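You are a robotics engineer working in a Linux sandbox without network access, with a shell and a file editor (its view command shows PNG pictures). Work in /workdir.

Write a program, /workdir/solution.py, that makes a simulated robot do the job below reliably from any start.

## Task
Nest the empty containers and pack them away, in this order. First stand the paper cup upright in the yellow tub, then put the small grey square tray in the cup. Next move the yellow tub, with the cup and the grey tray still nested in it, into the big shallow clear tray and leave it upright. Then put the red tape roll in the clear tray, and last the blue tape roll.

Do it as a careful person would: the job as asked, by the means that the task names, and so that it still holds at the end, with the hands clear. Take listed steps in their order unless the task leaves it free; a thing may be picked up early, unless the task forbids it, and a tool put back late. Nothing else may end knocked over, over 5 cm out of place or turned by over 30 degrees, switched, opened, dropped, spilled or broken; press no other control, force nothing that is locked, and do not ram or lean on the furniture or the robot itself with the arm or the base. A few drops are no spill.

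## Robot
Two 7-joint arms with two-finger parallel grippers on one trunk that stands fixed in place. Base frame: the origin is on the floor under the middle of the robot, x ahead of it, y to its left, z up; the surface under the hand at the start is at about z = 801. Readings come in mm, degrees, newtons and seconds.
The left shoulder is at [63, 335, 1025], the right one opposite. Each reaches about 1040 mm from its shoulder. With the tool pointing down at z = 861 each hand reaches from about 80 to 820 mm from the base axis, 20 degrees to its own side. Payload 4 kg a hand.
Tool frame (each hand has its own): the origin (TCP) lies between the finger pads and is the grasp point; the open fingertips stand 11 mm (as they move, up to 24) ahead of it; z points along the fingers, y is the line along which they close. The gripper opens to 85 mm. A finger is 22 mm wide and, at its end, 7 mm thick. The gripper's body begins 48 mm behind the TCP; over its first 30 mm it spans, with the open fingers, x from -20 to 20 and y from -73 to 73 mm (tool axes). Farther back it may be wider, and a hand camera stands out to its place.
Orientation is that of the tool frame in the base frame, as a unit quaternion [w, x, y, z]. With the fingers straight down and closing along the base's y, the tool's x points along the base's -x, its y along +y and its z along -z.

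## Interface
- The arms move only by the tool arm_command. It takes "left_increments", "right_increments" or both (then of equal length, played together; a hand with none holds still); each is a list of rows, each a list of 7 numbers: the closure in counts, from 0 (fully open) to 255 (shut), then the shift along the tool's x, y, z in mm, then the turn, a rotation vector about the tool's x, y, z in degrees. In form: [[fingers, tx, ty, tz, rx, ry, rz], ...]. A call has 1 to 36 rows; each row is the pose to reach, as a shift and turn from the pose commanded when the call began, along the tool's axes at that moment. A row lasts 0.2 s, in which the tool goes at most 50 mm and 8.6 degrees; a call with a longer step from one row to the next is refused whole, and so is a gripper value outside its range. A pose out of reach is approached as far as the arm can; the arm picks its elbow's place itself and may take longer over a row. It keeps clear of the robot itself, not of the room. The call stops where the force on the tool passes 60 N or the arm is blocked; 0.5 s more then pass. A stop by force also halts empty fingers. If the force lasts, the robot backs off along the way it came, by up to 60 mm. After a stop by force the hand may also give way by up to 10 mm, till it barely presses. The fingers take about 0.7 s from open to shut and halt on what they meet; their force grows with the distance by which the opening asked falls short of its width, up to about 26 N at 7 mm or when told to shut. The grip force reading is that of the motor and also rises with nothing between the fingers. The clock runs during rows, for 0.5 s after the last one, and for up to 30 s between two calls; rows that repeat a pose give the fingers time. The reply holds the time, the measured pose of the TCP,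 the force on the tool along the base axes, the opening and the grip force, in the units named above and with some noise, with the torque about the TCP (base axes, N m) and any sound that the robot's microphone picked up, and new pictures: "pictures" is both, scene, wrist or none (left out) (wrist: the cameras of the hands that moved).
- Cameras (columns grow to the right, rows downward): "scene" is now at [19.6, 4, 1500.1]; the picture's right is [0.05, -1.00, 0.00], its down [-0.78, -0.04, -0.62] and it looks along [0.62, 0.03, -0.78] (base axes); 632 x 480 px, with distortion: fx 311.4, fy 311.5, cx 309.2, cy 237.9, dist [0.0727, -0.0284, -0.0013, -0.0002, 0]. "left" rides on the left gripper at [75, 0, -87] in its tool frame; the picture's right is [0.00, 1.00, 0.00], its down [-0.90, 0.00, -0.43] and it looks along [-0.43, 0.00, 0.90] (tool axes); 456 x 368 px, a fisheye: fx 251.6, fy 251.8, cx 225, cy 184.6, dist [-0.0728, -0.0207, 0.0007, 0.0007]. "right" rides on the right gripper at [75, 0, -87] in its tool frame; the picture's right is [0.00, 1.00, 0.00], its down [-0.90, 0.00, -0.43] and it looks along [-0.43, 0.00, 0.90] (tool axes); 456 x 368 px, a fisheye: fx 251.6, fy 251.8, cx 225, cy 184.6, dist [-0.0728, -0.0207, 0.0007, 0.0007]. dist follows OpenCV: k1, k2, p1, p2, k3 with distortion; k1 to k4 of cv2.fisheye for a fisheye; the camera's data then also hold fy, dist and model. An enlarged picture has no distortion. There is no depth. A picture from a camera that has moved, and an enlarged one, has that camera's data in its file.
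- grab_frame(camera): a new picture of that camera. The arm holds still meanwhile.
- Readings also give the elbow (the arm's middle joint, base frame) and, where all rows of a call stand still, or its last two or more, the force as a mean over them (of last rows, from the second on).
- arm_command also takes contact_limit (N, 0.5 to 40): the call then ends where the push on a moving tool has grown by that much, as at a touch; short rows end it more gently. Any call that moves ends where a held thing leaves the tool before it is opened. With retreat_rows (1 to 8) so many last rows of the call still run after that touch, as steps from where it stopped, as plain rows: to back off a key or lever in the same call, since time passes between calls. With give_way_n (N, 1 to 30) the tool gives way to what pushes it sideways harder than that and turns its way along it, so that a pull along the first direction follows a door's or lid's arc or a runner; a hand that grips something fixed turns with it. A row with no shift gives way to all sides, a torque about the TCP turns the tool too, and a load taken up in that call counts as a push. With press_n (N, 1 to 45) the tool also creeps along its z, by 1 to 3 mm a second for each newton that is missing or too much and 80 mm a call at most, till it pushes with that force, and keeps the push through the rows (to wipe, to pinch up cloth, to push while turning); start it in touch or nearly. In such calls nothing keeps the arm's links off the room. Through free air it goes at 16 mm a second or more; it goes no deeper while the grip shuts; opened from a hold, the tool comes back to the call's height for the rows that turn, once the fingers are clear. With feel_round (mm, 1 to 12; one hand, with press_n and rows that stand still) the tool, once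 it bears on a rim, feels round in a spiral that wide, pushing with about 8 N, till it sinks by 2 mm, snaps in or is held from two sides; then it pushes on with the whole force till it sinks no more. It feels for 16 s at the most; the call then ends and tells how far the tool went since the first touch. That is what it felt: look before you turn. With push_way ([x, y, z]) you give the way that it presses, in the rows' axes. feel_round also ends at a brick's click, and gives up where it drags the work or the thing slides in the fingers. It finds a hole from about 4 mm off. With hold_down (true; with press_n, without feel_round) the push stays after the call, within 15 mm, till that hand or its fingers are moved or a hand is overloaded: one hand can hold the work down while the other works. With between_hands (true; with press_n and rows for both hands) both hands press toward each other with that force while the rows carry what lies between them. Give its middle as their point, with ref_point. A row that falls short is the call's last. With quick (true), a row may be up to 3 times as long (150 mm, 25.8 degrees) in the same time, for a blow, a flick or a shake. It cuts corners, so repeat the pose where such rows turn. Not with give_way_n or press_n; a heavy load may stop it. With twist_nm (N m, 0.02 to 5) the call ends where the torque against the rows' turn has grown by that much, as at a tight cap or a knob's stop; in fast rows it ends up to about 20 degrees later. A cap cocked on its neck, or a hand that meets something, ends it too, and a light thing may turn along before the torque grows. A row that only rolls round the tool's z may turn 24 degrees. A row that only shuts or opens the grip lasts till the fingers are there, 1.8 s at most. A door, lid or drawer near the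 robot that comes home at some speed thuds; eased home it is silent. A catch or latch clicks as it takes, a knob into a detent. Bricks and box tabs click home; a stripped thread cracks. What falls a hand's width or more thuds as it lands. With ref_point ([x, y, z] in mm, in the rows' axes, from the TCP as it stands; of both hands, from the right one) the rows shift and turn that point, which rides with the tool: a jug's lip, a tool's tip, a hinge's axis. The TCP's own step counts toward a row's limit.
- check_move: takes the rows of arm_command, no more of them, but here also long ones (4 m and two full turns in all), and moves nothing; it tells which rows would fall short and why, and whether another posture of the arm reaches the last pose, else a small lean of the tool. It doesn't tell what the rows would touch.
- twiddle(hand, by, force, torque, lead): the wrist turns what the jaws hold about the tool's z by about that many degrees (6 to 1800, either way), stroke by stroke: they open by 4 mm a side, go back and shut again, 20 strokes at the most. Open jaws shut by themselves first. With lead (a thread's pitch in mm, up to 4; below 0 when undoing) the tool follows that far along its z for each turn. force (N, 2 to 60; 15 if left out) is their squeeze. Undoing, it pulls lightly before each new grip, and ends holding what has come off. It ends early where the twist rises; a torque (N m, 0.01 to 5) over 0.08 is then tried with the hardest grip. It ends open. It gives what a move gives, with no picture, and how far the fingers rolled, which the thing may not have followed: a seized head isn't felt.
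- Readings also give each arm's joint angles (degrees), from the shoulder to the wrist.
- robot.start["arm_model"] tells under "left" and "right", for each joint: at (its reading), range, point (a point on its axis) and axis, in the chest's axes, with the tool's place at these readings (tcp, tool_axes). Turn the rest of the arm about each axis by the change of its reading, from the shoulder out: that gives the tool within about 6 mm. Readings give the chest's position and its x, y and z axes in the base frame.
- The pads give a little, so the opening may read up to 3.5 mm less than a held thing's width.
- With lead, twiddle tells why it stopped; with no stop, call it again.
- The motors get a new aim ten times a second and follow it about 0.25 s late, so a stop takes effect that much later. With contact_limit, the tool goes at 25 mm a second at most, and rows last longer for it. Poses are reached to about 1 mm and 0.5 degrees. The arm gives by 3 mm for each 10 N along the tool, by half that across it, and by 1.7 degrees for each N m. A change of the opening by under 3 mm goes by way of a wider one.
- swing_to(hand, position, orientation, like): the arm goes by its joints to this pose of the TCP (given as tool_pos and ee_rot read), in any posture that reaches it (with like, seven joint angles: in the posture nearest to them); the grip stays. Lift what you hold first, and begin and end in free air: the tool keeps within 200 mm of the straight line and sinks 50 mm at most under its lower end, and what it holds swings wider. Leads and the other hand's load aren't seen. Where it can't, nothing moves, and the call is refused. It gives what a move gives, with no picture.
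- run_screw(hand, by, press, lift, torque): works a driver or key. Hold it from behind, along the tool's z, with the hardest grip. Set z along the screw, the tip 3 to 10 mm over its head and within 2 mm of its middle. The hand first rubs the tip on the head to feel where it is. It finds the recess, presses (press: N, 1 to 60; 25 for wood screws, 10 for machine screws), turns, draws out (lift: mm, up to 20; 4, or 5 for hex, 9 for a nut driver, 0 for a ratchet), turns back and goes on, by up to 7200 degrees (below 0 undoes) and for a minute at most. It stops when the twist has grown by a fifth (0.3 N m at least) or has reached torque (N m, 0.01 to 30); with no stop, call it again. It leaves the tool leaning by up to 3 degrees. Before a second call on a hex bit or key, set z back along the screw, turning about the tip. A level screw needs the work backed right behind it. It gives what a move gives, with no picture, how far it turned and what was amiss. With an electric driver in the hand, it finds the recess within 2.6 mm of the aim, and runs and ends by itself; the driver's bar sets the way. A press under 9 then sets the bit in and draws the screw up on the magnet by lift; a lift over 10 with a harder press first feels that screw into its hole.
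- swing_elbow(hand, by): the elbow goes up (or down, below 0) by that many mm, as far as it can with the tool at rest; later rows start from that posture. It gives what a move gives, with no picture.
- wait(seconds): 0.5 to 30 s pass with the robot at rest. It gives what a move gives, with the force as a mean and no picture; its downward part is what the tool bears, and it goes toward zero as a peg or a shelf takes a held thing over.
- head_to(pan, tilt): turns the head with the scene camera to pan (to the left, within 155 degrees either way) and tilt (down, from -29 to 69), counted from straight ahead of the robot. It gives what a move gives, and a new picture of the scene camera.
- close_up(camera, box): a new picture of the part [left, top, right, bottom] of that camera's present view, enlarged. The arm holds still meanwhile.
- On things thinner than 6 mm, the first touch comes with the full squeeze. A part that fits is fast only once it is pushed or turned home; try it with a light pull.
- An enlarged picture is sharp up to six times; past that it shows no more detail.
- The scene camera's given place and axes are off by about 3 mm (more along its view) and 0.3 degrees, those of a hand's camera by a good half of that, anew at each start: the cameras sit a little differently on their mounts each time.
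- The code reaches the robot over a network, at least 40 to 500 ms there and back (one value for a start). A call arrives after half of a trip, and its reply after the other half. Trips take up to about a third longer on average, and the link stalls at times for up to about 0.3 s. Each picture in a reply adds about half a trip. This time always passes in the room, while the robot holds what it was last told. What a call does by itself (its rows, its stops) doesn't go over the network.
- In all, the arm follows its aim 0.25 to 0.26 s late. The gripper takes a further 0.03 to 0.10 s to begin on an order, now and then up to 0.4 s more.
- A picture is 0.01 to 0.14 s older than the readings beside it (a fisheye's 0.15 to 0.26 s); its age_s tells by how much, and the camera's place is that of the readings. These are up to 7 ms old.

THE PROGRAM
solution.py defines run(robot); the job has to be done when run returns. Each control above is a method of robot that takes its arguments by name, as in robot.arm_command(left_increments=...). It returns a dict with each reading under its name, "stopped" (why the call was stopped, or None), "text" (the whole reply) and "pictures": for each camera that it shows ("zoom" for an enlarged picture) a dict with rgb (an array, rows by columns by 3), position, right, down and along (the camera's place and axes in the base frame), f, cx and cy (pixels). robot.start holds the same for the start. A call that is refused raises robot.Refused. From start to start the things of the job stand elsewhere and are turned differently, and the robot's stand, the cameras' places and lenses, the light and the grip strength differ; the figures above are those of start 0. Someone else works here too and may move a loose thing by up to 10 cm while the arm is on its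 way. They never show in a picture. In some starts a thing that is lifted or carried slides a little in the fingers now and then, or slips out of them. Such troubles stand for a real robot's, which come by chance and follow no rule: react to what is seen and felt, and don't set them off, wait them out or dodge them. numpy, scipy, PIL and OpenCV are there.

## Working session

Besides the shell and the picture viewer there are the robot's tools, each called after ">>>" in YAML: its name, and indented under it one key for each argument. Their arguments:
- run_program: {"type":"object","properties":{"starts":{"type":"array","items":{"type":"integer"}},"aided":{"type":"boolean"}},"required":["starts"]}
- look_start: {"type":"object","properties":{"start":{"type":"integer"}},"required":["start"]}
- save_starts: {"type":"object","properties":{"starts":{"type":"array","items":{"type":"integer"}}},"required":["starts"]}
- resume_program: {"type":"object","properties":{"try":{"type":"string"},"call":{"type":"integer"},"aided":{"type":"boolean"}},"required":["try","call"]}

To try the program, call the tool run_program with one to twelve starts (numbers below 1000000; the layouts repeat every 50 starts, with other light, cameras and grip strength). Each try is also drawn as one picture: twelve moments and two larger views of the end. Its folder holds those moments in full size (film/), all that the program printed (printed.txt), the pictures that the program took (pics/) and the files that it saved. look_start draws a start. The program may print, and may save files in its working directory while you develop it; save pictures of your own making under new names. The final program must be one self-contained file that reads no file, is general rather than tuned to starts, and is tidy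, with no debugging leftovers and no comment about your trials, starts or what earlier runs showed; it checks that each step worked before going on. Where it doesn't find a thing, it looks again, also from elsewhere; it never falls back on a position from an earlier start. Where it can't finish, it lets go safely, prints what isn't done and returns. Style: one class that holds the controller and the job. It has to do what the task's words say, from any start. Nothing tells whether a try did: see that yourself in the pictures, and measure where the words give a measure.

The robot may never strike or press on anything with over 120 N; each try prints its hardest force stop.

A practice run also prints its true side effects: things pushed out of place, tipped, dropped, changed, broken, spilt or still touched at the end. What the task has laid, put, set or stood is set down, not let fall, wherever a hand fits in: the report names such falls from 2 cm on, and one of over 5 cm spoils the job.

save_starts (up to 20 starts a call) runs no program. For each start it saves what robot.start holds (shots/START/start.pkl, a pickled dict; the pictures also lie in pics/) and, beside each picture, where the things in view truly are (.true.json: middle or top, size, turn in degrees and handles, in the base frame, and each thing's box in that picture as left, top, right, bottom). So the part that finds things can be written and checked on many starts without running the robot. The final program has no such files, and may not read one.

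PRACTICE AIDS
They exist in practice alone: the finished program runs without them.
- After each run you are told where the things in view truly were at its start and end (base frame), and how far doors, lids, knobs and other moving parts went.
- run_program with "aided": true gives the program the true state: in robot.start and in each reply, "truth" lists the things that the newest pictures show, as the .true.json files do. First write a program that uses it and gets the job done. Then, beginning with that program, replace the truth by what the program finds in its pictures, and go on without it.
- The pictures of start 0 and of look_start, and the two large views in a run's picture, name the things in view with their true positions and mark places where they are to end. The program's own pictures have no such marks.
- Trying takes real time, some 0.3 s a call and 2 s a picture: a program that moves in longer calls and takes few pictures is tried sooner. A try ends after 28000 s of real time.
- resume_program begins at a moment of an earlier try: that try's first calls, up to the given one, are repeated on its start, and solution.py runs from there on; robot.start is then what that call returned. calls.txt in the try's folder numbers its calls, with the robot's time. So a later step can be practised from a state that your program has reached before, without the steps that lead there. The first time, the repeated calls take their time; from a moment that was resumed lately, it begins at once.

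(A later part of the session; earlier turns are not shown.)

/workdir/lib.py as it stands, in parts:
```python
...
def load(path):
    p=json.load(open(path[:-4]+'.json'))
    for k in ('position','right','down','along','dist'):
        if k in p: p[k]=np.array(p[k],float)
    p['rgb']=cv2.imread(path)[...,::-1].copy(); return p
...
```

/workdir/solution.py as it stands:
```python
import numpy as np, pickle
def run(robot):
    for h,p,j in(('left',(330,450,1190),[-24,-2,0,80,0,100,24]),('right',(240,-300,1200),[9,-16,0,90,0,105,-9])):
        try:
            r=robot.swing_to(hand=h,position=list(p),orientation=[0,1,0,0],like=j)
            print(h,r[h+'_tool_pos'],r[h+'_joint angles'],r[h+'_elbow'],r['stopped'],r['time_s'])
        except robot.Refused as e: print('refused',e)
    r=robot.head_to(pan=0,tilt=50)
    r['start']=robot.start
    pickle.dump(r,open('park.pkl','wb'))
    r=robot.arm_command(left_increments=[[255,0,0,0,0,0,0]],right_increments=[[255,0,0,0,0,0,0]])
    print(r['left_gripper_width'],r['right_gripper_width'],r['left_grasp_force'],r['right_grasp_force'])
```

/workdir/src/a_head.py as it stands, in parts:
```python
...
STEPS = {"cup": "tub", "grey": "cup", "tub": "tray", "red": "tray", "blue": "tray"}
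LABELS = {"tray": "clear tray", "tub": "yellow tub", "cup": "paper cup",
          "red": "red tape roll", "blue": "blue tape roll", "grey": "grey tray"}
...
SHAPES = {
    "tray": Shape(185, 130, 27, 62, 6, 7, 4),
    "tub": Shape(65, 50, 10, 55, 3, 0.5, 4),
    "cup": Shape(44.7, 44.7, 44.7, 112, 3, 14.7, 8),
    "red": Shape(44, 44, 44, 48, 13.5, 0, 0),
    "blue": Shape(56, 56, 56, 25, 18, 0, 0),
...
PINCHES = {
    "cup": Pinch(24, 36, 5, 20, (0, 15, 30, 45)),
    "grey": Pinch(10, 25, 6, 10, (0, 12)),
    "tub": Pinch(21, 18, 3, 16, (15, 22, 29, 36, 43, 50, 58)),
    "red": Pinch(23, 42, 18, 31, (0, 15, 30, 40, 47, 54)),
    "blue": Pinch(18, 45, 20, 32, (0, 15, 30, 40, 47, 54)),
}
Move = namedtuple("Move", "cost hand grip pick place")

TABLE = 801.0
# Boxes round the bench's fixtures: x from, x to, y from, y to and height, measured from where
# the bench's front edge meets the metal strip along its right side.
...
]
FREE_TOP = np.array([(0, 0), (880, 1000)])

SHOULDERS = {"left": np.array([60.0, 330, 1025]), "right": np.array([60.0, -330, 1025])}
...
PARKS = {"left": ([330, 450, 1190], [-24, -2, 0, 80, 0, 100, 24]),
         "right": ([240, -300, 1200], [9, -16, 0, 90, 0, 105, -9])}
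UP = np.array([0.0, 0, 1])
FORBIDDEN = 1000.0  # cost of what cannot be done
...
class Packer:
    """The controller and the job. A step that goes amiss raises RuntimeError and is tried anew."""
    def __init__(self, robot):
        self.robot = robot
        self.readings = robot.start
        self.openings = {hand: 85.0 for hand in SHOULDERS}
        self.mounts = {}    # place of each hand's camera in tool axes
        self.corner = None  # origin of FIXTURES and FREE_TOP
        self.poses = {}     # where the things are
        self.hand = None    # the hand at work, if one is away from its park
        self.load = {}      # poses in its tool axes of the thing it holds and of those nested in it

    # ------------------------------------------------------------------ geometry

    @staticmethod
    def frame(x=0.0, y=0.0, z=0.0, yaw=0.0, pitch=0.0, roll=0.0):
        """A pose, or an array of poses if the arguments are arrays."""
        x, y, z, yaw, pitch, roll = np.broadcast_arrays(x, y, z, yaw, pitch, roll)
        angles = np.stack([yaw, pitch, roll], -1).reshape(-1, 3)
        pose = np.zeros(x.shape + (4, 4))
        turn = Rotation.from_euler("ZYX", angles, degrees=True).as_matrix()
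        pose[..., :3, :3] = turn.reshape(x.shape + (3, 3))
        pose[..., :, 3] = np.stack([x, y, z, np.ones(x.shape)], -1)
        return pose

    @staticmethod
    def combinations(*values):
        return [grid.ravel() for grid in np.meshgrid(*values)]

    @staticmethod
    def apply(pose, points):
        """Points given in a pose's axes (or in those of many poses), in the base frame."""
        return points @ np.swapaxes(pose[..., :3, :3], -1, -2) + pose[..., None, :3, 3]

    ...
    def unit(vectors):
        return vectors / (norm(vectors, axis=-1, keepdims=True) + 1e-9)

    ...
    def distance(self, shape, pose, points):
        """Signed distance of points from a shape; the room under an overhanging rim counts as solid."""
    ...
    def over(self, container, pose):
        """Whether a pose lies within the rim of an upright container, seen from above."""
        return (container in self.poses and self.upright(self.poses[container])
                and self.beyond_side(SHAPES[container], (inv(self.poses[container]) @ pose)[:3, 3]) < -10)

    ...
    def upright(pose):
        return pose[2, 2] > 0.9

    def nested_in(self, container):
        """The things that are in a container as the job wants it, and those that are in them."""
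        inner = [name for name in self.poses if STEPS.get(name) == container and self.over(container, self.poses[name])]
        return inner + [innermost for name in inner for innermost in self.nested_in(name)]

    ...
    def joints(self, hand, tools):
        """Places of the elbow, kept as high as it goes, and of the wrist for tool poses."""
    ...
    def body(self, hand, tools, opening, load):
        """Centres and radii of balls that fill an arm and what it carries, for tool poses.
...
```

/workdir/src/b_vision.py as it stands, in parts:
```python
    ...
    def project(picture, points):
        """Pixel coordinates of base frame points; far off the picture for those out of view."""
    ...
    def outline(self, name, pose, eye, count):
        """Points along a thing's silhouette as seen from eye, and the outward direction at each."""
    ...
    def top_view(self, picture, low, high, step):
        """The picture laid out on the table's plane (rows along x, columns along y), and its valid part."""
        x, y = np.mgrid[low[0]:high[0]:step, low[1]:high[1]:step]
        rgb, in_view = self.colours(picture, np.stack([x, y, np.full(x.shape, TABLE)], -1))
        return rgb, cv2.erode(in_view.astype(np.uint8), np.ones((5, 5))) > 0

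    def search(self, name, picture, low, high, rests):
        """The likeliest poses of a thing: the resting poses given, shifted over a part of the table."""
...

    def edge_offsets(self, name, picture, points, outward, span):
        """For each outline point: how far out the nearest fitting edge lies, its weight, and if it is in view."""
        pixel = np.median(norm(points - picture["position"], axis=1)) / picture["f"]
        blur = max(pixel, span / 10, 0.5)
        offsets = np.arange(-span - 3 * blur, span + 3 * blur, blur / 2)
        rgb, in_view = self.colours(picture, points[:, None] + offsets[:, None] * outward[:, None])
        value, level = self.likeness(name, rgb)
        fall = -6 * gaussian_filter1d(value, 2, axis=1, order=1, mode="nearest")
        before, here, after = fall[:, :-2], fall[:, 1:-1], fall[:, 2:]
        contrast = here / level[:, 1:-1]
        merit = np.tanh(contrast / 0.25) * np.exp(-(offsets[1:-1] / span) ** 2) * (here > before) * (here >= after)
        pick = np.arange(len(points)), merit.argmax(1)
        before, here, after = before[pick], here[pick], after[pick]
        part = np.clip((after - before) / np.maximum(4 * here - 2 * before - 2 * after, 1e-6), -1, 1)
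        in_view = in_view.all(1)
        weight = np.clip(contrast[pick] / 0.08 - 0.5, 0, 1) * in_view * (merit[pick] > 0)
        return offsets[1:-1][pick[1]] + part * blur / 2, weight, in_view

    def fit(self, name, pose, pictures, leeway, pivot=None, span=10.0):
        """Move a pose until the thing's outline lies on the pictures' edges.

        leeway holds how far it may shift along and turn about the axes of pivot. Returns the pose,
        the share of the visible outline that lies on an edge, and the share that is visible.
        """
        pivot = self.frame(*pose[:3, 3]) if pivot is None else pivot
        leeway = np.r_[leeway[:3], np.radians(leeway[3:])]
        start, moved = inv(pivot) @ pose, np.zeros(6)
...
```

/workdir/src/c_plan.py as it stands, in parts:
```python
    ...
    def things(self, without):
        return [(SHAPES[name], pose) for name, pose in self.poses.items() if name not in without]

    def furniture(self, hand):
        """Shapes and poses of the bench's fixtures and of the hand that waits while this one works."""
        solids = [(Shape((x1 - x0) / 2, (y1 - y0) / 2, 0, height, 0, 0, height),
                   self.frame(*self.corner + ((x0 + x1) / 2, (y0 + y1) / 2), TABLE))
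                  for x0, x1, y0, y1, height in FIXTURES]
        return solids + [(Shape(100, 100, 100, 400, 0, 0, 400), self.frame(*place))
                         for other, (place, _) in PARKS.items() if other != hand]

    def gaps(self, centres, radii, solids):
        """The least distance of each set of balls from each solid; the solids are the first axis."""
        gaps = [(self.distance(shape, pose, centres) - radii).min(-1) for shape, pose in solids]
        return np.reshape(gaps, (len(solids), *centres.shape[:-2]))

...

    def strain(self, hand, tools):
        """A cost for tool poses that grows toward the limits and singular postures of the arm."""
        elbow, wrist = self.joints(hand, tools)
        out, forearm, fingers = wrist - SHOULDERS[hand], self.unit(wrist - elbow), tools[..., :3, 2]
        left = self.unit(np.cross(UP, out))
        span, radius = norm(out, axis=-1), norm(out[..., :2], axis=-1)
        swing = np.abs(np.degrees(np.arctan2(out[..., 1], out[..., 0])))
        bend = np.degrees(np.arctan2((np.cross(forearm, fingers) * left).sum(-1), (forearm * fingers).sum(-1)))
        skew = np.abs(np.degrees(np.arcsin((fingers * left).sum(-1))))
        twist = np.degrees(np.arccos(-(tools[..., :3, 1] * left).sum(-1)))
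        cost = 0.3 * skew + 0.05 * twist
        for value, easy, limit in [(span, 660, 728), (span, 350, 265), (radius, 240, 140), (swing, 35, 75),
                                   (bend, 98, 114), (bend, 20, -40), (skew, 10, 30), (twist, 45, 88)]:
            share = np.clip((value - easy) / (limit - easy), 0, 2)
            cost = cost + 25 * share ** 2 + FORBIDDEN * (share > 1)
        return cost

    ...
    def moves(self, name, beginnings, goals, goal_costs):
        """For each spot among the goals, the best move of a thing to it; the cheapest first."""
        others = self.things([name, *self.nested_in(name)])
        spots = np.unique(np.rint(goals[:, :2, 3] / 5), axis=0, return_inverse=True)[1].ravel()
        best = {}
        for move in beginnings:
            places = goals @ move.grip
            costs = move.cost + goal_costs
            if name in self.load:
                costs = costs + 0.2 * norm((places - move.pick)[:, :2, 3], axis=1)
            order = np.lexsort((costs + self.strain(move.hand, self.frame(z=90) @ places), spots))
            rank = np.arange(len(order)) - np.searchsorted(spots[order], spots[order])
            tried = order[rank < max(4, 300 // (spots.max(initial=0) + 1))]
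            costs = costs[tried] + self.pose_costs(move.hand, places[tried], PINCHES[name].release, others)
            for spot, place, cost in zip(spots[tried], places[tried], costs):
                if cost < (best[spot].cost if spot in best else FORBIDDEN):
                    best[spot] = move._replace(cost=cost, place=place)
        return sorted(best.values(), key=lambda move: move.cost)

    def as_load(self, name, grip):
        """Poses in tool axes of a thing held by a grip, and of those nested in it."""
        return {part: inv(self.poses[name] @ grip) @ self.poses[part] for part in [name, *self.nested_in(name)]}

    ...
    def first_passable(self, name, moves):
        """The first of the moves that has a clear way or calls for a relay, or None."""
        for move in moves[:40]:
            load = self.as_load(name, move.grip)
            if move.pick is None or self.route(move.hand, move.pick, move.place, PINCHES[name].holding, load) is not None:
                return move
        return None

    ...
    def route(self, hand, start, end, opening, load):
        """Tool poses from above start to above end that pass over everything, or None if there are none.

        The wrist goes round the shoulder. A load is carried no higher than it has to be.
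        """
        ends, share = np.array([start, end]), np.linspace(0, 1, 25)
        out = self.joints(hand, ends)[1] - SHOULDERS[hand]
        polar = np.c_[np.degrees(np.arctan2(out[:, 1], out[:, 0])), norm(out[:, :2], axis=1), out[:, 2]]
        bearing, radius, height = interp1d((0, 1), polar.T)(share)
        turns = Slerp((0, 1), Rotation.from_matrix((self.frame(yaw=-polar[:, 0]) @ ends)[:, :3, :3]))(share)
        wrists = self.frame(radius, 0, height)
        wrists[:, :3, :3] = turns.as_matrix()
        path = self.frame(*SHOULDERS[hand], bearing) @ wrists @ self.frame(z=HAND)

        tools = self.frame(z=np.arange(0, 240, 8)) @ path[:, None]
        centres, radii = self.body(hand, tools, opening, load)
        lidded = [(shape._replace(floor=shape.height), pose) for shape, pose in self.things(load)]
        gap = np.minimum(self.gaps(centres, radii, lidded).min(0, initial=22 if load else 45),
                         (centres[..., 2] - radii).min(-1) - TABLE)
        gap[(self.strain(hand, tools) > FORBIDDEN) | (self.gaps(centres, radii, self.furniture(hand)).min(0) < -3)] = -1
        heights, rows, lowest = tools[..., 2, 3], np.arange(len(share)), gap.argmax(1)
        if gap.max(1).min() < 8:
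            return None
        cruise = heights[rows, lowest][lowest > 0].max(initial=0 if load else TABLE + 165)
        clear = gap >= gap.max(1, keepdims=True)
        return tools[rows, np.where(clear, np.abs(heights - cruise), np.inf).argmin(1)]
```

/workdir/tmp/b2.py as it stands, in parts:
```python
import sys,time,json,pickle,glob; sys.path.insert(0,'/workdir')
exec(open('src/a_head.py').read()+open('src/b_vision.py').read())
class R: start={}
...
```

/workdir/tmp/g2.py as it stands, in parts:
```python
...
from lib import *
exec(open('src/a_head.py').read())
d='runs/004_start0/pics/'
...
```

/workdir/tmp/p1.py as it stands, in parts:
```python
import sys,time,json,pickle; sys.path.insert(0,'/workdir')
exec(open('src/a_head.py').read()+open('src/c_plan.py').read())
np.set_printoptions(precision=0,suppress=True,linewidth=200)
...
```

```bash
cd /workdir && python3 - <<'E'
s=open('src/c_plan.py').read()
s=s.replace("def strain(self, hand, tools):","def strain(self, hand, tools, slack=0.0):").replace("FORBIDDEN * (share > 1)","FORBIDDEN * (share > 1 + slack)")
s=s.replace('''                costs = costs + 0.2 * norm((places - move.pick)[:, :2, 3], axis=1)
''','''                shift, turn = self.difference(move.pick, places)
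                costs = costs + np.minimum(0.5 * shift + 1.5 * turn, 50)
''')
s=s.replace('''            if move.pick is None or self.route(move.hand, move.pick, move.place, PINCHES[name].holding, load) is not None:
''','''            if move.pick is None or self.route(move.hand, move.pick, move.place, PINCHES[name].holding, load)[1] > 8:
''')
s=s.replace('''        """Tool poses from above start to above end that pass over everything, or None if there are none.
''','''        """Tool poses from above start to above end that pass over everything, and their narrowest gap.
''')
s=s.replace('''        gap[(self.strain(hand, tools) > FORBIDDEN) | (self.gaps(centres, radii, self.furniture(hand)).min(0) < -3)] = -1
''','''        gap = np.minimum(gap, self.gaps(centres, radii, self.furniture(hand)).min(0) * 4 + 20)
        gap[self.strain(hand, tools, slack=0.05) > FORBIDDEN] -= FORBIDDEN
''').replace('''        if gap.max(1).min() < 8:
            return None
''','').replace("np.inf).argmin(1)]\n","np.inf).argmin(1)], gap.max(1).min()\n")
open('src/c_plan.py','w').write(s)
s=open('src/a_head.py').read()
s=s.replace('''    @staticmethod
    def rings(''','''    @staticmethod
    def difference(pose, others):
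        """How far other poses lie from a pose, seen from above, and by what angle they are turned."""
        cosine = ((pose * others)[..., :3, :3].sum((-1, -2)) - 1) / 2
        return norm((others - pose)[..., :2, 3], axis=-1), np.degrees(np.arccos(np.clip(cosine, -1, 1)))

    @staticmethod
    def rings(''')
open('src/a_head.py','w').write(s)
s=open('src/b_vision.py').read()
a=s.index('    def fit(self')
s=s[:a]+'''    def hidden(self, name, eye, points):
        """Which points of a thing's outline the arms or the other things hide from eye."""
        covered = np.zeros(len(points), bool)
        if name == "pads":
            return covered
        rays, lengths = self.unit(eye - points)[:, None], norm(eye - points, axis=1)[:, None]
        for hand in SHOULDERS:
            centres, radii = self.body(hand, self.tool(hand), self.readings[hand + "_gripper_width"], {})
            along = ((centres - points[:, None]) * rays).sum(-1)
            miss = norm(points[:, None] + along[..., None] * rays - centres, axis=-1)
            covered |= ((miss < radii + 4) & (along > 0) & (along < lengths - radii - 20)).any(1)
        sight = points[:, None] + np.minimum(np.arange(5, 200, 3), lengths)[..., None] * rays
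        for shape, pose in self.things([name, "tray"]):
            covered |= (self.distance(shape, pose, sight) < 1.5).any(1)
        return covered

    def fit(self, name, pose, picture, leeway, pivot=None, span=10.0):
        """Move a pose until the thing's outline lies on the picture's edges.

        leeway holds how far it may shift along and turn about the axes of pivot. Returns a score
        (the share of the visible outline that lies on an edge, less if little is visible) and the pose.
        """
        eye = picture["position"]
        pivot = self.frame(*pose[:3, 3]) if pivot is None else pivot
        leeway = np.r_[leeway[:3], np.radians(leeway[3:])]
        start, moved = inv(pivot) @ pose, np.zeros(6)
        slack = norm(pose[:3, 3] - eye) / picture["f"] + {"tray": 3.0, "pads": 0.5}.get(name, 1.5)
        for reach in np.geomspace(span, 2 * slack, 5):
            points, outward = self.outline(name, pose, eye, 90)
            either_way = name == "grey" and self.over("cup", pose)
            offset, weight, seen = self.edge_offsets(name, picture, points, outward, reach, either_way)
            seen &= ~self.hidden(name, eye, points)
            weight *= seen
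            effect = np.c_[outward @ pivot[:3, :3], np.cross(points - pivot[:3, 3], outward) @ pivot[:3, :3]] * leeway
            change = np.zeros(6)
            for tolerance in np.geomspace(reach, reach / 2.5, 5):
                trust = weight * np.exp(-((offset - effect @ change) / tolerance) ** 2) / (4 * slack ** 2)
                change = np.linalg.solve(effect.T * trust @ effect + np.eye(6), effect.T * trust @ offset - moved)
            moved += change
            motion = self.frame(*(moved * leeway)[:3])
            motion[:3, :3] = Rotation.from_rotvec((moved * leeway)[3:]).as_matrix()
            pose = pivot @ motion @ start
        agree = weight * np.exp(-((offset - effect @ change) / slack) ** 4)
        return Sighting(agree.sum() / max(seen.sum(), len(seen) / 3), pose)
'''
s=s.replace("def edge_offsets(self, name, picture, points, outward, span):","def edge_offsets(self, name, picture, points, outward, span, either_way):")
s=s.replace('''        before, here, after = fall[:, :-2]''','''        if either_way:
            fall = np.abs(fall)
        before, here, after = fall[:, :-2]''')
open('src/b_vision.py','w').write(s)
s=open('src/a_head.py').read()
s=s.replace('''"cost hand grip pick place")
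''','''"cost hand grip pick place")
Sighting = namedtuple("Sighting", "score pose")
SURE, LIKELY = 0.8, 0.55  # scores of a sighting
''')
open('src/a_head.py','w').write(s)
E
cat > src/b_when.py <<'E'

    # ------------------------------------------------------------------ finding the things

    def calibrate(self):
        """Find where each hand's camera sits, from the open finger pads in its first picture."""
        for hand in SHOULDERS:
            picture = self.robot.start["pictures"][hand]
            score, pads = self.fit("pads", self.tool(hand), picture, (5, 5, 5, 0, 0, 0), span=6)
            self.mounts[hand] = self.apply(inv(pads if score > SURE else self.tool(hand)), picture["position"])

    def hand_picture(self):
        """A picture from the working hand, once it is at rest."""
        self.note(self.robot.wait(seconds=0.5))
        picture = self.robot.grab_frame(camera=self.hand)["pictures"][self.hand]
        return dict(picture, position=self.apply(self.tool(self.hand), self.mounts[self.hand])[0])

    def head_picture(self, pan=0):
        return self.robot.head_to(pan=pan, tilt=50)["pictures"]["scene"]

    def find_bench(self, picture):
        """Find the dark bench's front edge, by its lower lip, and the bright strip along its right side."""
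        eye = picture["position"]
        ahead = np.median(self.top_view(picture, (110, -300), (520, 500), 2.0)[0].mean(2), axis=1)
        lip = 110 + 2 * gaussian_filter1d(np.log(ahead + 8), 3, order=1).argmin()
        front = eye[0] + (lip - eye[0]) * (1 + 60 / (eye[2] - TABLE))
        aside = np.percentile(self.top_view(picture, (front + 200, -700), (front + 1000, 0), 2.0)[0].mean(2), 30, axis=0)
        self.corner = np.array([front, 3 - 2 * np.argmax(aside[::-1] > 1.35 * np.median(aside[-140:]))])

    def rests(self, name):
        """The poses in which a thing can lie on the bench, at the base frame's x and y of zero."""
        turn, step = {"tray": (180, 4), "tub": (180, 10), "grey": (90, 10)}.get(name, (1, 1))
        return self.frame(z=TABLE, yaw=np.arange(0, turn, step))

    def refine(self, name, pose, picture):
        """Fit a thing that rests on the bench, or on the floors of the containers round it."""
        for span in (14, 6):
            floors = sum(SHAPES[other].floor for other in ("tray", "tub")
                         if SHAPES[other].b > SHAPES[name].b and self.over(other, pose))
            lowest = self.apply(pose, self.rings(SHAPES[name]))[:, 2].min()
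            score, pose = self.fit(name, self.frame(z=TABLE + floors - lowest) @ pose, picture,
                                   (20, 20, 0, 0, 0, 15), span=span)
        on_bench = (np.abs(pose[:2, 3] - self.corner - FREE_TOP / 2) < FREE_TOP / 2).all()
        return Sighting(score * on_bench, pose)

    def sightings(self, name, picture, low, high):
        """Where a thing may be, the likeliest first: where it was, or else in a part of the bench."""
        found = [self.refine(name, self.poses[name], picture)] if name in self.poses else []
        if not found or found[0].score < SURE:
            fresh = [self.refine(name, pose, picture) for pose in self.search(name, picture, low, high, self.rests(name))]
            found += [Sighting(0.9 * score, pose) for score, pose in fresh]
        return sorted(found, key=lambda sighting: -sighting.score)

    def magnified(self, name, pose, picture):
        """Fit a thing in an enlarged part of the head's picture."""
        pixels = self.project(picture, self.apply(pose, self.rings(SHAPES[name])))
        size = np.array(picture["rgb"].shape[1::-1])
        half = size * np.clip(0.65 * (np.ptp(pixels, axis=0) / size).max(), 0.09, 0.5)
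        middle = np.clip((pixels.min(0) + pixels.max(0)) / 2, half, size - half)
        box = np.r_[middle - half, middle + half].astype(int).tolist()
        return self.refine(name, pose, self.robot.close_up(camera="scene", box=box)["pictures"]["zoom"])

    def locate(self, name, picture):
        """Find a thing on the bench with the head's camera; tells whether it was found."""
        checked = []
        for score, pose in self.sightings(name, picture, self.corner, self.corner + FREE_TOP):
            if score > 0.3 and len(checked) < 3 and all(self.difference(pose, seen.pose)[0] > 10 for seen in checked):
                checked.append(self.magnified(name, pose, picture))
                if checked[-1].score > SURE:
                    break
        return bool(checked) and self.accept(name, max(checked, key=lambda sighting: sighting.score))

    def accept(self, name, sighting, least=LIKELY):
        """Take over a sighting if it is good enough. The grey tray goes along with the cup that it is in."""
        if sighting.score < least:
            return False
        if name == "cup" and self.nested_in("cup"):
            self.poses["grey"] = sighting.pose @ inv(self.poses["cup"]) @ self.poses["grey"]
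        self.poses[name] = sighting.pose
        return True

    def survey(self):
        """Find all things with the hands parked; look for missing ones from elsewhere."""
        missing = list(SHAPES)
        for pan in (0, 20, -20):
            picture = self.head_picture(pan)
            if self.corner is None:
                self.find_bench(picture)
            missing = [name for name in missing if name not in self.nested_in("cup") and not self.locate(name, picture)]
            if not missing:
                return
        for name in missing:
            self.poses.pop(name, None)
        for hand, x, y, heading in LOOKOUTS:
            self.travel(hand, self.frame(x, y, TABLE + 240, heading, -25, 180), 85)
            picture, middle = self.hand_picture(), np.array([x, y])
            missing = [name for name in missing
                       if not self.accept(name, self.sightings(name, picture, middle - 240, middle + 240)[0])]
            if not missing:
                return

    def look(self, wanted):
        """Correct the poses of the things near the hand by its camera; tells whether the wanted one is seen."""
        picture, seen = self.hand_picture(), {None}
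        if self.load:
            self.check_load(picture)
        for name in [name for name in self.poses if name not in self.load and name not in self.nested_in("cup")]:
            middle = self.poses[name][:2, 3]
            if name == wanted or norm(middle - picture["position"][:2]) < 150 + SHAPES[name].b:
                sighting = self.sightings(name, picture, middle - 120, middle + 120)[0]
                if self.accept(name, sighting, LIKELY if name == wanted else 0.7):
                    seen.add(name)
        return wanted in seen

    def check_load(self, picture):
        """Measure how the held thing sits in the fingers, since it may slide in them."""
        name, tool = next(iter(self.load)), self.tool(self.hand)
        score, pose = self.fit(name, self.poses[name], picture, (5, 1, 4, 3, 8, 3), tool @ self.frame(z=14), span=12)
        if score > LIKELY:
            self.load = self.as_load(name, inv(pose) @ tool)
            self.note(self.readings)

    def confirm_nest(self):
        """Make sure, from above the cup, that the grey tray is in it."""
        if self.fit("grey", self.poses["grey"], self.hand_picture(), (5, 5, 5, 8, 8, 15)).score < 0.4:
            del self.poses["grey"]
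            raise RuntimeError("the grey tray is not seen in the cup")
E
cat > src/d_motion.py <<'E'

    # ------------------------------------------------------------------ motion

    def note(self, readings):
        """Take over new readings; what the hand holds goes along with it, unless it has slipped out."""
        self.readings = readings
        for name, pose in self.load.items():
            self.poses[name] = self.tool(self.hand) @ pose
        if self.load:
            name = next(iter(self.load))
            if readings[self.hand + "_gripper_width"] < 0.3 * PINCHES[name].holding:
                self.load = {}
                raise RuntimeError(f"the {LABELS[name]} slipped out of the fingers")

    def command(self, poses, **options):
        """Send the working hand through poses, one for each row; returns why it stopped early, if it did."""
        steps = inv(self.tool(self.hand)) @ poses
        rows = np.c_[np.full(len(steps), round(255 - 3 * self.opening)), steps[:, :3, 3],
                     Rotation.from_matrix(steps[:, :3, :3]).as_rotvec(degrees=True)]
        self.note(self.robot.arm_command(**{self.hand + "_increments": rows.round(3).tolist()}, **options))
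        return self.readings["stopped"]

    def set_opening(self, opening):
        self.opening = opening
        self.command(np.array([self.tool(self.hand)] * 2))

    def spaced(self, waypoints, stride):
        """Evenly spaced poses from the working hand's pose through the waypoints."""
        path = np.array([self.tool(self.hand), *waypoints])
        turns = Rotation.from_matrix(path[:, :3, :3])
        efforts = np.maximum(norm(np.diff(path[:, :3, 3], axis=0), axis=1) / stride,
                             np.degrees((turns[:-1].inv() * turns[1:]).magnitude()) / 6)
        marks = np.append(0, np.cumsum(efforts + 1e-6))
        ticks = np.linspace(0, marks[-1], int(marks[-1]) + 2)[1:]
        poses = self.frame(*interp1d(marks, path[:, :3, 3].T)(ticks))
        poses[:, :3, :3] = Slerp(marks, turns)(ticks).as_matrix()
        return poses

    def follow(self, waypoints):
        """Move the working hand through free air, keeping the elbow up."""
        while len(waypoints):
            poses = self.spaced(waypoints, 25 if self.load else 40)
            if self.command(poses[:10]):
                raise RuntimeError(f"the {self.hand} arm was stopped on its way")
            self.raise_elbow()
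            waypoints = poses[10:]

    def raise_elbow(self):
        """Swing a strayed elbow back up; with a nearly straight wrist only if it nears the furniture."""
        elbow = np.array(self.readings[self.hand + "_elbow"])
        stray = norm(elbow - self.joints(self.hand, self.tool(self.hand))[0])
        room = self.gaps(elbow[None], 50, self.furniture(self.hand)).min()
        if stray > 45 and (room < 50 or self.readings[self.hand + "_joint angles"][5] > 25):
            self.note(self.robot.swing_elbow(hand=self.hand, by=100))

    def feel(self, target, force):
        """Move slowly toward a pose until a touch; returns how far short of it the hand ends."""
        while True:
            poses = self.spaced([target], 3)
            if self.command(poses[:36], contact_limit=force) or len(poses) <= 36:
                return norm((self.tool(self.hand) - target)[:3, 3])

    def shift_over(self, target):
        """Go straight over a pose nearby, at the present height."""
        self.follow([self.frame(z=(self.tool(self.hand) - target)[2, 3]) @ target])

    def travel(self, hand, target, opening):
        """Bring a hand over a pose, by a way that passes over everything."""
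        if self.hand != hand:
            self.park()
        self.hand, self.opening = hand, opening
        self.follow(self.route(hand, self.tool(hand), target, max(opening, 20), self.load)[0])
        if self.difference(target, self.tool(hand))[0] > 10:
            raise RuntimeError(f"the {hand} hand did not get where it was sent")

    def rise(self):
        """Lift the working hand straight up, clear of everything."""
        tool = self.tool(self.hand)
        self.follow(self.route(self.hand, tool, tool, self.opening, self.load)[0][:1])

    def park(self):
        """Take the working hand out of the head's view and bring the arm back to its plain posture."""
        if self.hand:
            place, posture = PARKS[self.hand]
            self.follow(self.route(self.hand, self.tool(self.hand), self.frame(*place, roll=180), self.opening, {})[0])
            if np.abs(np.subtract(self.readings[self.hand + "_joint angles"], posture)).max() > 45:
                self.swing_to_park(self.hand)
            self.hand = None

    def swing_to_park(self, hand):
        place, posture = PARKS[hand]
        self.note(self.robot.swing_to(hand=hand, position=place, orientation=[0, 1, 0, 0], like=posture))
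E
cat > src/e_job.py <<'E'

    # ------------------------------------------------------------------ the job

    def backed_off(self, tool):
        """The pose from which the fingers go onto a wall, and to which they leave it."""
        return self.frame(z=20) @ tool @ self.frame(z=-16)

    def pick_up(self, name, move):
        """Go to a thing, correct the aim by two looks and pinch its wall."""
        pinch, planned = PINCHES[name], dict(self.poses)
        grip = inv(self.poses[name]) @ move.pick
        self.travel(move.hand, self.backed_off(move.pick), pinch.opening)
        for tolerance in (20, 6):
            expected = self.poses[name] @ grip
            if not self.look(name) or self.difference(expected, self.poses[name] @ grip)[0] > tolerance:
                raise RuntimeError(f"the {LABELS[name]} is not where it was")
            if any(self.difference(pose, self.poses[other])[0] > 25 for other, pose in planned.items()):
                raise RuntimeError(f"something near the {LABELS[name]} is not where it was")
            entry = self.backed_off(self.poses[name] @ grip)
            self.shift_over(entry)
            if self.feel(entry, 4) > 6:
                raise RuntimeError(f"the hand touched something above the {LABELS[name]}")
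        if self.feel(self.poses[name] @ grip, 3) > 5:
            raise RuntimeError(f"the fingers did not get round the wall of the {LABELS[name]}")
        self.set_opening(0)
        if not 0.4 * pinch.holding < self.readings[self.hand + "_gripper_width"] < pinch.holding + 9:
            raise RuntimeError(f"the fingers missed the wall of the {LABELS[name]}")
        # Shutting centres the wall between the fingers; an error along or up the wall stays.
        along, _, up = (inv(self.poses[name] @ grip) @ self.tool(self.hand))[:3, 3]
        self.load = self.as_load(name, grip @ self.frame(along, 0, up))
        self.rise()
        self.check_load(self.hand_picture())

    def set_down(self, name, container, place):
        """Carry the held thing over its place, correct the aim by looking, and lower it till it stands."""
        for _ in range(6):
            self.travel(self.hand, place, 0)
            if not self.look(container) and not self.locate(container, self.head_picture()):
                raise RuntimeError(f"the {LABELS[container]} is not where it was")
            place = self.plan(name, container)[0].place
            if max(self.difference(self.tool(self.hand), place)) < 13:
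                self.shift_over(place)
                if self.feel(self.frame(z=-20) @ place, 2.5) < 28:
                    self.let_go()
                    return
        raise RuntimeError(f"the {LABELS[name]} did not come to stand")

    def let_go(self):
        name = next(iter(self.load))
        self.load = {}
        self.set_opening(max(PINCHES[name].release, self.readings[self.hand + "_gripper_width"] + 4))
        self.feel(self.frame(z=30) @ self.tool(self.hand) @ self.frame(z=-8 * (name == "tub")), 5)
        self.rise()

    def free_hand(self):
        """After a step has gone amiss: stand what the hand holds on the bench, or else just open it."""
        if self.load:
            name = next(iter(self.load))
            try:
                self.set_down(name, None, self.plan(name, None)[0].place)
            except (RuntimeError, self.robot.Refused):
                if self.load:
                    self.feel(self.frame(z=TABLE - 10 - self.poses[name][2, 3]) @ self.tool(self.hand), 3)
                    self.let_go()
        elif self.hand and self.opening == 0:
            self.set_opening(min(self.readings[self.hand + "_gripper_width"] + 10, 85))

    def open_steps(self):
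        return [name for name, container in STEPS.items()
                if name not in self.nested_in(container) or not (self.upright(self.poses[name]) or name == "grey")]

    def work(self):
        """Do the first open step, look at the whole bench again, and go on till none is left."""
        self.calibrate()
        for hand in SHOULDERS:
            self.swing_to_park(hand)
        for _ in range(30):
            try:
                self.free_hand()
                self.park()
                self.survey()
                if not self.open_steps():
                    break
                name = self.open_steps()[0]
                for needed in {name, STEPS[name]} - self.poses.keys():
                    raise RuntimeError(f"the {LABELS[needed]} is not found")
                move, container = self.plan(name, STEPS[name])
                self.pick_up(name, move)
                self.set_down(name, container, move.place)
                if container == "cup":
                    self.confirm_nest()
            except (RuntimeError, self.robot.Refused) as trouble:
                print(f"Looking again: {trouble}.")
                self.troubles += 1
                if self.troubles > 7:
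                    break
        self.free_hand()
        self.park()
        for name in self.open_steps():
            print(f"Not done: the {LABELS[name]} does not stand in the {LABELS[STEPS[name]]}.")


def run(robot):
    Packer(robot).work()
E
python3 - <<'E'
s=open('/workdir/src/a_head.py').read()
s=s.replace("FREE_TOP = np.array([(0, 0), (880, 1000)])","FREE_TOP = np.array([920.0, 1080.0])")
s=s.replace("        self.openings = {hand: 85.0 for hand in SHOULDERS}\n","        self.troubles = 0\n")
s=s.replace("        self.load = {}  ","        self.opening = 85   # the opening asked of it\n        self.load = {}  ")
s=s.replace("UP = np.array","# Places over the bench from which a hand looks for what the head does not see: hand, x, y, heading.\nLOOKOUTS = [(\"left\", 520, 300, 0), (\"left\", 760, 250, -5), (\"left\", 520, 0, -35),\n            (\"right\", 520, -250, 10), (\"right\", 760, -150, 15)]\nUP = np.array")
open('/workdir/src/a_head.py','w').write(s)
E
cat > dev_tail.py <<'E'


# ---- DEV
import pickle, time, traceback
np.set_printoptions(precision=1, suppress=True, linewidth=220)
NAMES={'clear top tray':'tray','yellow parts tub':'tub','paper cup':'cup','tape roll':'red','masking tape':'blue','bracket tray':'grey'}
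LOG=open('log.txt','w',buffering=1)
def log(*a): print(*a,file=LOG)
class Spy:
    def __init__(s,r): s.r=r; s.start=r.start; s.Refused=r.Refused; s.truth={}; s.n=0; s.P=None; s.take(r.start); s.minroom=999; s.j5=0
    def take(s,o):
        for t in o.get('truth') or []:
            if t['name'] in NAMES: s.truth[NAMES[t['name']]]=t
    def __getattr__(s,k):
        def f(**a):
            o=getattr(s.r,k)(**a); s.n+=1
            if o.get('pictures'): s.take(o)
            h=s.P.hand
            if h and k in('arm_command','swing_elbow','swing_to'):
                e=np.array(o[h+'_elbow']); T=s.P.frame(*o[h+'_tool_pos']); T[:3,:3]=Rotation.from_quat(np.roll(o[h+'_ee_rot'],-1)).as_matrix(); top,w=s.P.joints(h,T)
                room=s.P.gaps(np.vstack([np.linspace(SHOULDERS[h],e,15),np.linspace(e,w,10)]),48,s.P.furniture(h)[:-1]).min(); s.minroom=min(s.minroom,room); s.j5=max(s.j5,abs(o[h+'_joint angles'][4]))
                log(f"  #{s.n} {k[:7]} {h} n{len(a.get(h+'_increments',[]))} cl{a.get('contact_limit','')} {T[:3,3]} w{o[h+'_gripper_width']} F{o[h+'_ft_force']} q{np.rint(o[h+'_joint angles']).astype(int)} stray {norm(e-top):.0f} room {room:.0f} t{o['time_s']}",(o['stopped'] or '')[:130],[v for q,v in o.items() if 'reach' in q and k!='swing_elbow' or 'sound' in q or 'hear' in q] or '')
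            return o
        return f
class Dev(Packer):
    def err(s,n,T):
        t=s.robot.truth.get(n); c=s.apply(T,np.array([[0,0,SHAPES[n].height/2]]))[0]; tilt=np.degrees(np.arccos(min(T[2,2],1)))
        if not t: return f"{c} tilt {tilt:.0f}"
        m={'grey':90,'tub':180,'tray':180}.get(n); y=(np.degrees(np.arctan2(T[1,0],T[0,0]))-t['yaw']+m/2)%m-m/2 if m else 0
        return f"{c} ERR {c-t['centre']} yaw {y:.1f} tilt {tilt:.0f}/{t['tilt']}"
    def accept(s,n,g,least=LIKELY):
        ok=super().accept(n,g,least); log(f"  see#{s.robot.n} {s.hand or 'head'} {n} q{g.score:.2f} {'ok' if ok else 'NO'} {s.err(n,g.pose)}"); return ok
    def check_load(s,p):
        n=next(iter(s.load)); b=s.poses[n]; super().check_load(p); log(f"  load#{s.robot.n} {n} q{s.last.score:.2f} before {s.err(n,b)} after {s.err(n,s.poses[n])}")
    def fit(s,*a,**k): s.last=super().fit(*a,**k); return s.last
    def confirm_nest(s):
        try: super().confirm_nest()
        finally: log(f"  nest#{s.robot.n} q{s.last.score:.2f} {s.err('grey',s.last.pose)}")
    def keep(s,p):
        pickle.dump(dict(picture=p,truth=s.robot.truth,state={k:v for k,v in s.__dict__.items() if k not in('robot','readings')},readings={k:v for k,v in s.readings.items() if k!='pictures'}),open(f'st{s.robot.n:03d}.pkl','wb')); return p
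    def hand_picture(s): return s.keep(super().hand_picture())
    def head_picture(s,*a): return s.keep(super().head_picture(*a))
    def plan(s,n,c):
        t=time.time(); m,c=super().plan(n,c)
        log(f"PLAN#{s.robot.n} {n}->{c} {m.hand} cost {m.cost:.0f} lean {np.degrees(np.arccos(-m.grip[2,2])):.0f} pick {m.pick[:3,3]} place {m.place[:3,3]} {time.time()-t:.1f}s")
        if not s.load: s.story.append(f"{n}>{c}:{m.hand[0]}{np.degrees(np.arccos(-m.grip[2,2])):.0f}")
        return m,c
    def free_hand(s): log('ROUND',s.robot.n); super().free_hand()
_print=print
def print(*a,**k):
    _print(*a,**k)
    if not k: _print('!!',*a,file=LOG)
def run(robot):
    S=Spy(robot); P=S.P=Dev(S); P.story=[]
    try: P.work()
    finally: print(' '.join(P.story),'| corner',P.corner,'room',round(S.minroom),'j5',S.j5)
E
cat > build.sh <<'E'
#!/bin/sh
cd /workdir; cat src/*.py > clean.py
if [ "$1" = dev ]; then cat clean.py dev_tail.py > solution.py; else cp clean.py solution.py; fi
python3 -m py_compile solution.py && wc -l solution.py
E
chmod +x build.sh; ./build.sh dev
```

```text
983 solution.py
```

>>> run_program:
  starts: [50,54]
  aided: true

```text
start 50: the program crashed; ended at 17 s after 3 calls; force stops 0; side effects: none; picture: runs/007_start50/film.png
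truly, at the start (base frame, mm): paper cup middle [391.0, -54.0, 858.0], turned 94.0 degrees; count tub top [460.0, 106.0, 805.0], turned -61.0 degrees; bracket tray middle [532.0, 377.0, 809.0], turned 44.0 degrees; yellow parts tub middle [460.0, 106.0, 829.0], turned -61.0 degrees; tub tray top [946.0, -34.0, 805.0], turned 113.0 degrees; tape roll middle [820.0, 390.0, 825.0], turned 71.0 degrees; clear top tray middle [946.0, -34.0, 832.0], turned 113.0 degrees; masking tape middle [472.0, -302.0, 814.0], turned 129.0 degrees
truly, at the end (base frame, mm): paper cup middle [391.0, -54.0, 858.0], turned 94.0 degrees; count tub top [460.0, 106.0, 805.0], turned -61.0 degrees; bracket tray middle [532.0, 377.0, 809.0], turned 44.0 degrees; yellow parts tub middle [460.0, 106.0, 829.0], turned -61.0 degrees; tub tray top [946.0, -34.0, 805.0], turned 113.0 degrees; tape roll middle [820.0, 390.0, 825.0], turned 71.0 degrees; clear top tray middle [946.0, -34.0, 832.0], turned 113.0 degrees; masking tape middle [472.0, -302.0, 814.0], turned 129.0 degrees
 | corner None room 999 j5 0
Traceback (most recent call last):
  File "solution.py", line 982, in run
    try: P.work()
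         ~~~~~~^^
  File "solution.py", line 904, in work
    self.survey()
    ~~~~~~~~~~~^^
  File "solution.py", line 466, in survey
    picture = self.head_picture(pan)
  File "solution.py", line 969, in head_picture
    def head_picture(s,*a): return s.keep(super().head_picture(*a))
                                   ~~~~~~^^^^^^^^^^^^^^^^^^^^^^^^^^
  File "solution.py", line 967, in keep
    pickle.dump(dict(picture=p,truth=s.robot.truth,state={k:v for k,v in s.__dict__.items() if k not in('robot','readings')},readings={k:v for k,v in s.readings.items() if k!='pictures'}),open(f'st{s.robot.n:03d}.pkl','wb')); return p
    ~~~~~~~~~~~^^^^^^^^^^^^^^^^^^^^^^^^^^^^^^^^^^^^^^^^^^^^^^^^^^^^^^^^^^^^^^^^^^^^^^^^^^^^^^^^^^^^^^^^^^^^^^^^^^^^^^^^^^^^^^^^^^^^^^^^^^^^^^^^^^^^^^^^^^^^^^^^^^^^^^^^^^^^^^^^^^^^^^^^^^^^^^^^^^^^^^^^^^^^^^^^^^^^^^^^^^^^^^^^^
_pickle.PicklingError: Can't pickle <class '<run_path>.Sighting'>: import of module '<run_path>' failed

start 54: the program crashed; ended at 17 s after 3 calls; force stops 0; side effects: none; picture: runs/007_start54/film.png
truly, at the start (base frame, mm): paper cup middle [481.0, -162.0, 858.0], turned 22.0 degrees; count tub top [507.0, -27.0, 805.0], turned -2.0 degrees; bracket tray middle [593.0, 172.0, 809.0], turned 43.0 degrees; yellow parts tub middle [507.0, -27.0, 829.0], turned -2.0 degrees; tub tray top [860.0, -158.0, 805.0], turned -114.0 degrees; tape roll middle [711.0, 301.0, 825.0], turned -82.0 degrees; clear top tray middle [860.0, -158.0, 832.0], turned -114.0 degrees; masking tape middle [425.0, -307.0, 814.0], turned 78.0 degrees
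truly, at the end (base frame, mm): paper cup middle [481.0, -162.0, 858.0], turned 22.0 degrees; count tub top [507.0, -27.0, 805.0], turned -2.0 degrees; bracket tray middle [593.0, 172.0, 809.0], turned 43.0 degrees; yellow parts tub middle [507.0, -27.0, 829.0], turned -2.0 degrees; tub tray top [860.0, -158.0, 805.0], turned -114.0 degrees; tape roll middle [711.0, 301.0, 825.0], turned -82.0 degrees; clear top tray middle [860.0, -158.0, 832.0], turned -114.0 degrees; masking tape middle [425.0, -307.0, 814.0], turned 78.0 degrees
 | corner None room 999 j5 0
Traceback (most recent call last):
  File "solution.py", line 982, in run
    try: P.work()
         ~~~~~~^^
  File "solution.py", line 904, in work
    self.survey()
    ~~~~~~~~~~~^^
  File "solution.py", line 466, in survey
    picture = self.head_picture(pan)
  File "solution.py", line 969, in head_picture
    def head_picture(s,*a): return s.keep(super().head_picture(*a))
                                   ~~~~~~^^^^^^^^^^^^^^^^^^^^^^^^^^
  File "solution.py", line 967, in keep
    pickle.dump(dict(picture=p,truth=s.robot.truth,state={k:v for k,v in s.__dict__.items() if k not in('robot','readings')},readings={k:v for k,v in s.readings.items() if k!='pictures'}),open(f'st{s.robot.n:03d}.pkl','wb')); return p
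    ~~~~~~~~~~~^^^^^^^^^^^^^^^^^^^^^^^^^^^^^^^^^^^^^^^^^^^^^^^^^^^^^^^^^^^^^^^^^^^^^^^^^^^^^^^^^^^^^^^^^^^^^^^^^^^^^^^^^^^^^^^^^^^^^^^^^^^^^^^^^^^^^^^^^^^^^^^^^^^^^^^^^^^^^^^^^^^^^^^^^^^^^^^^^^^^^^^^^^^^^^^^^^^^^^^^^^^^^^^^^
_pickle.PicklingError: Can't pickle <class '<run_path>.Sighting'>: import of module '<run_path>' failed
```

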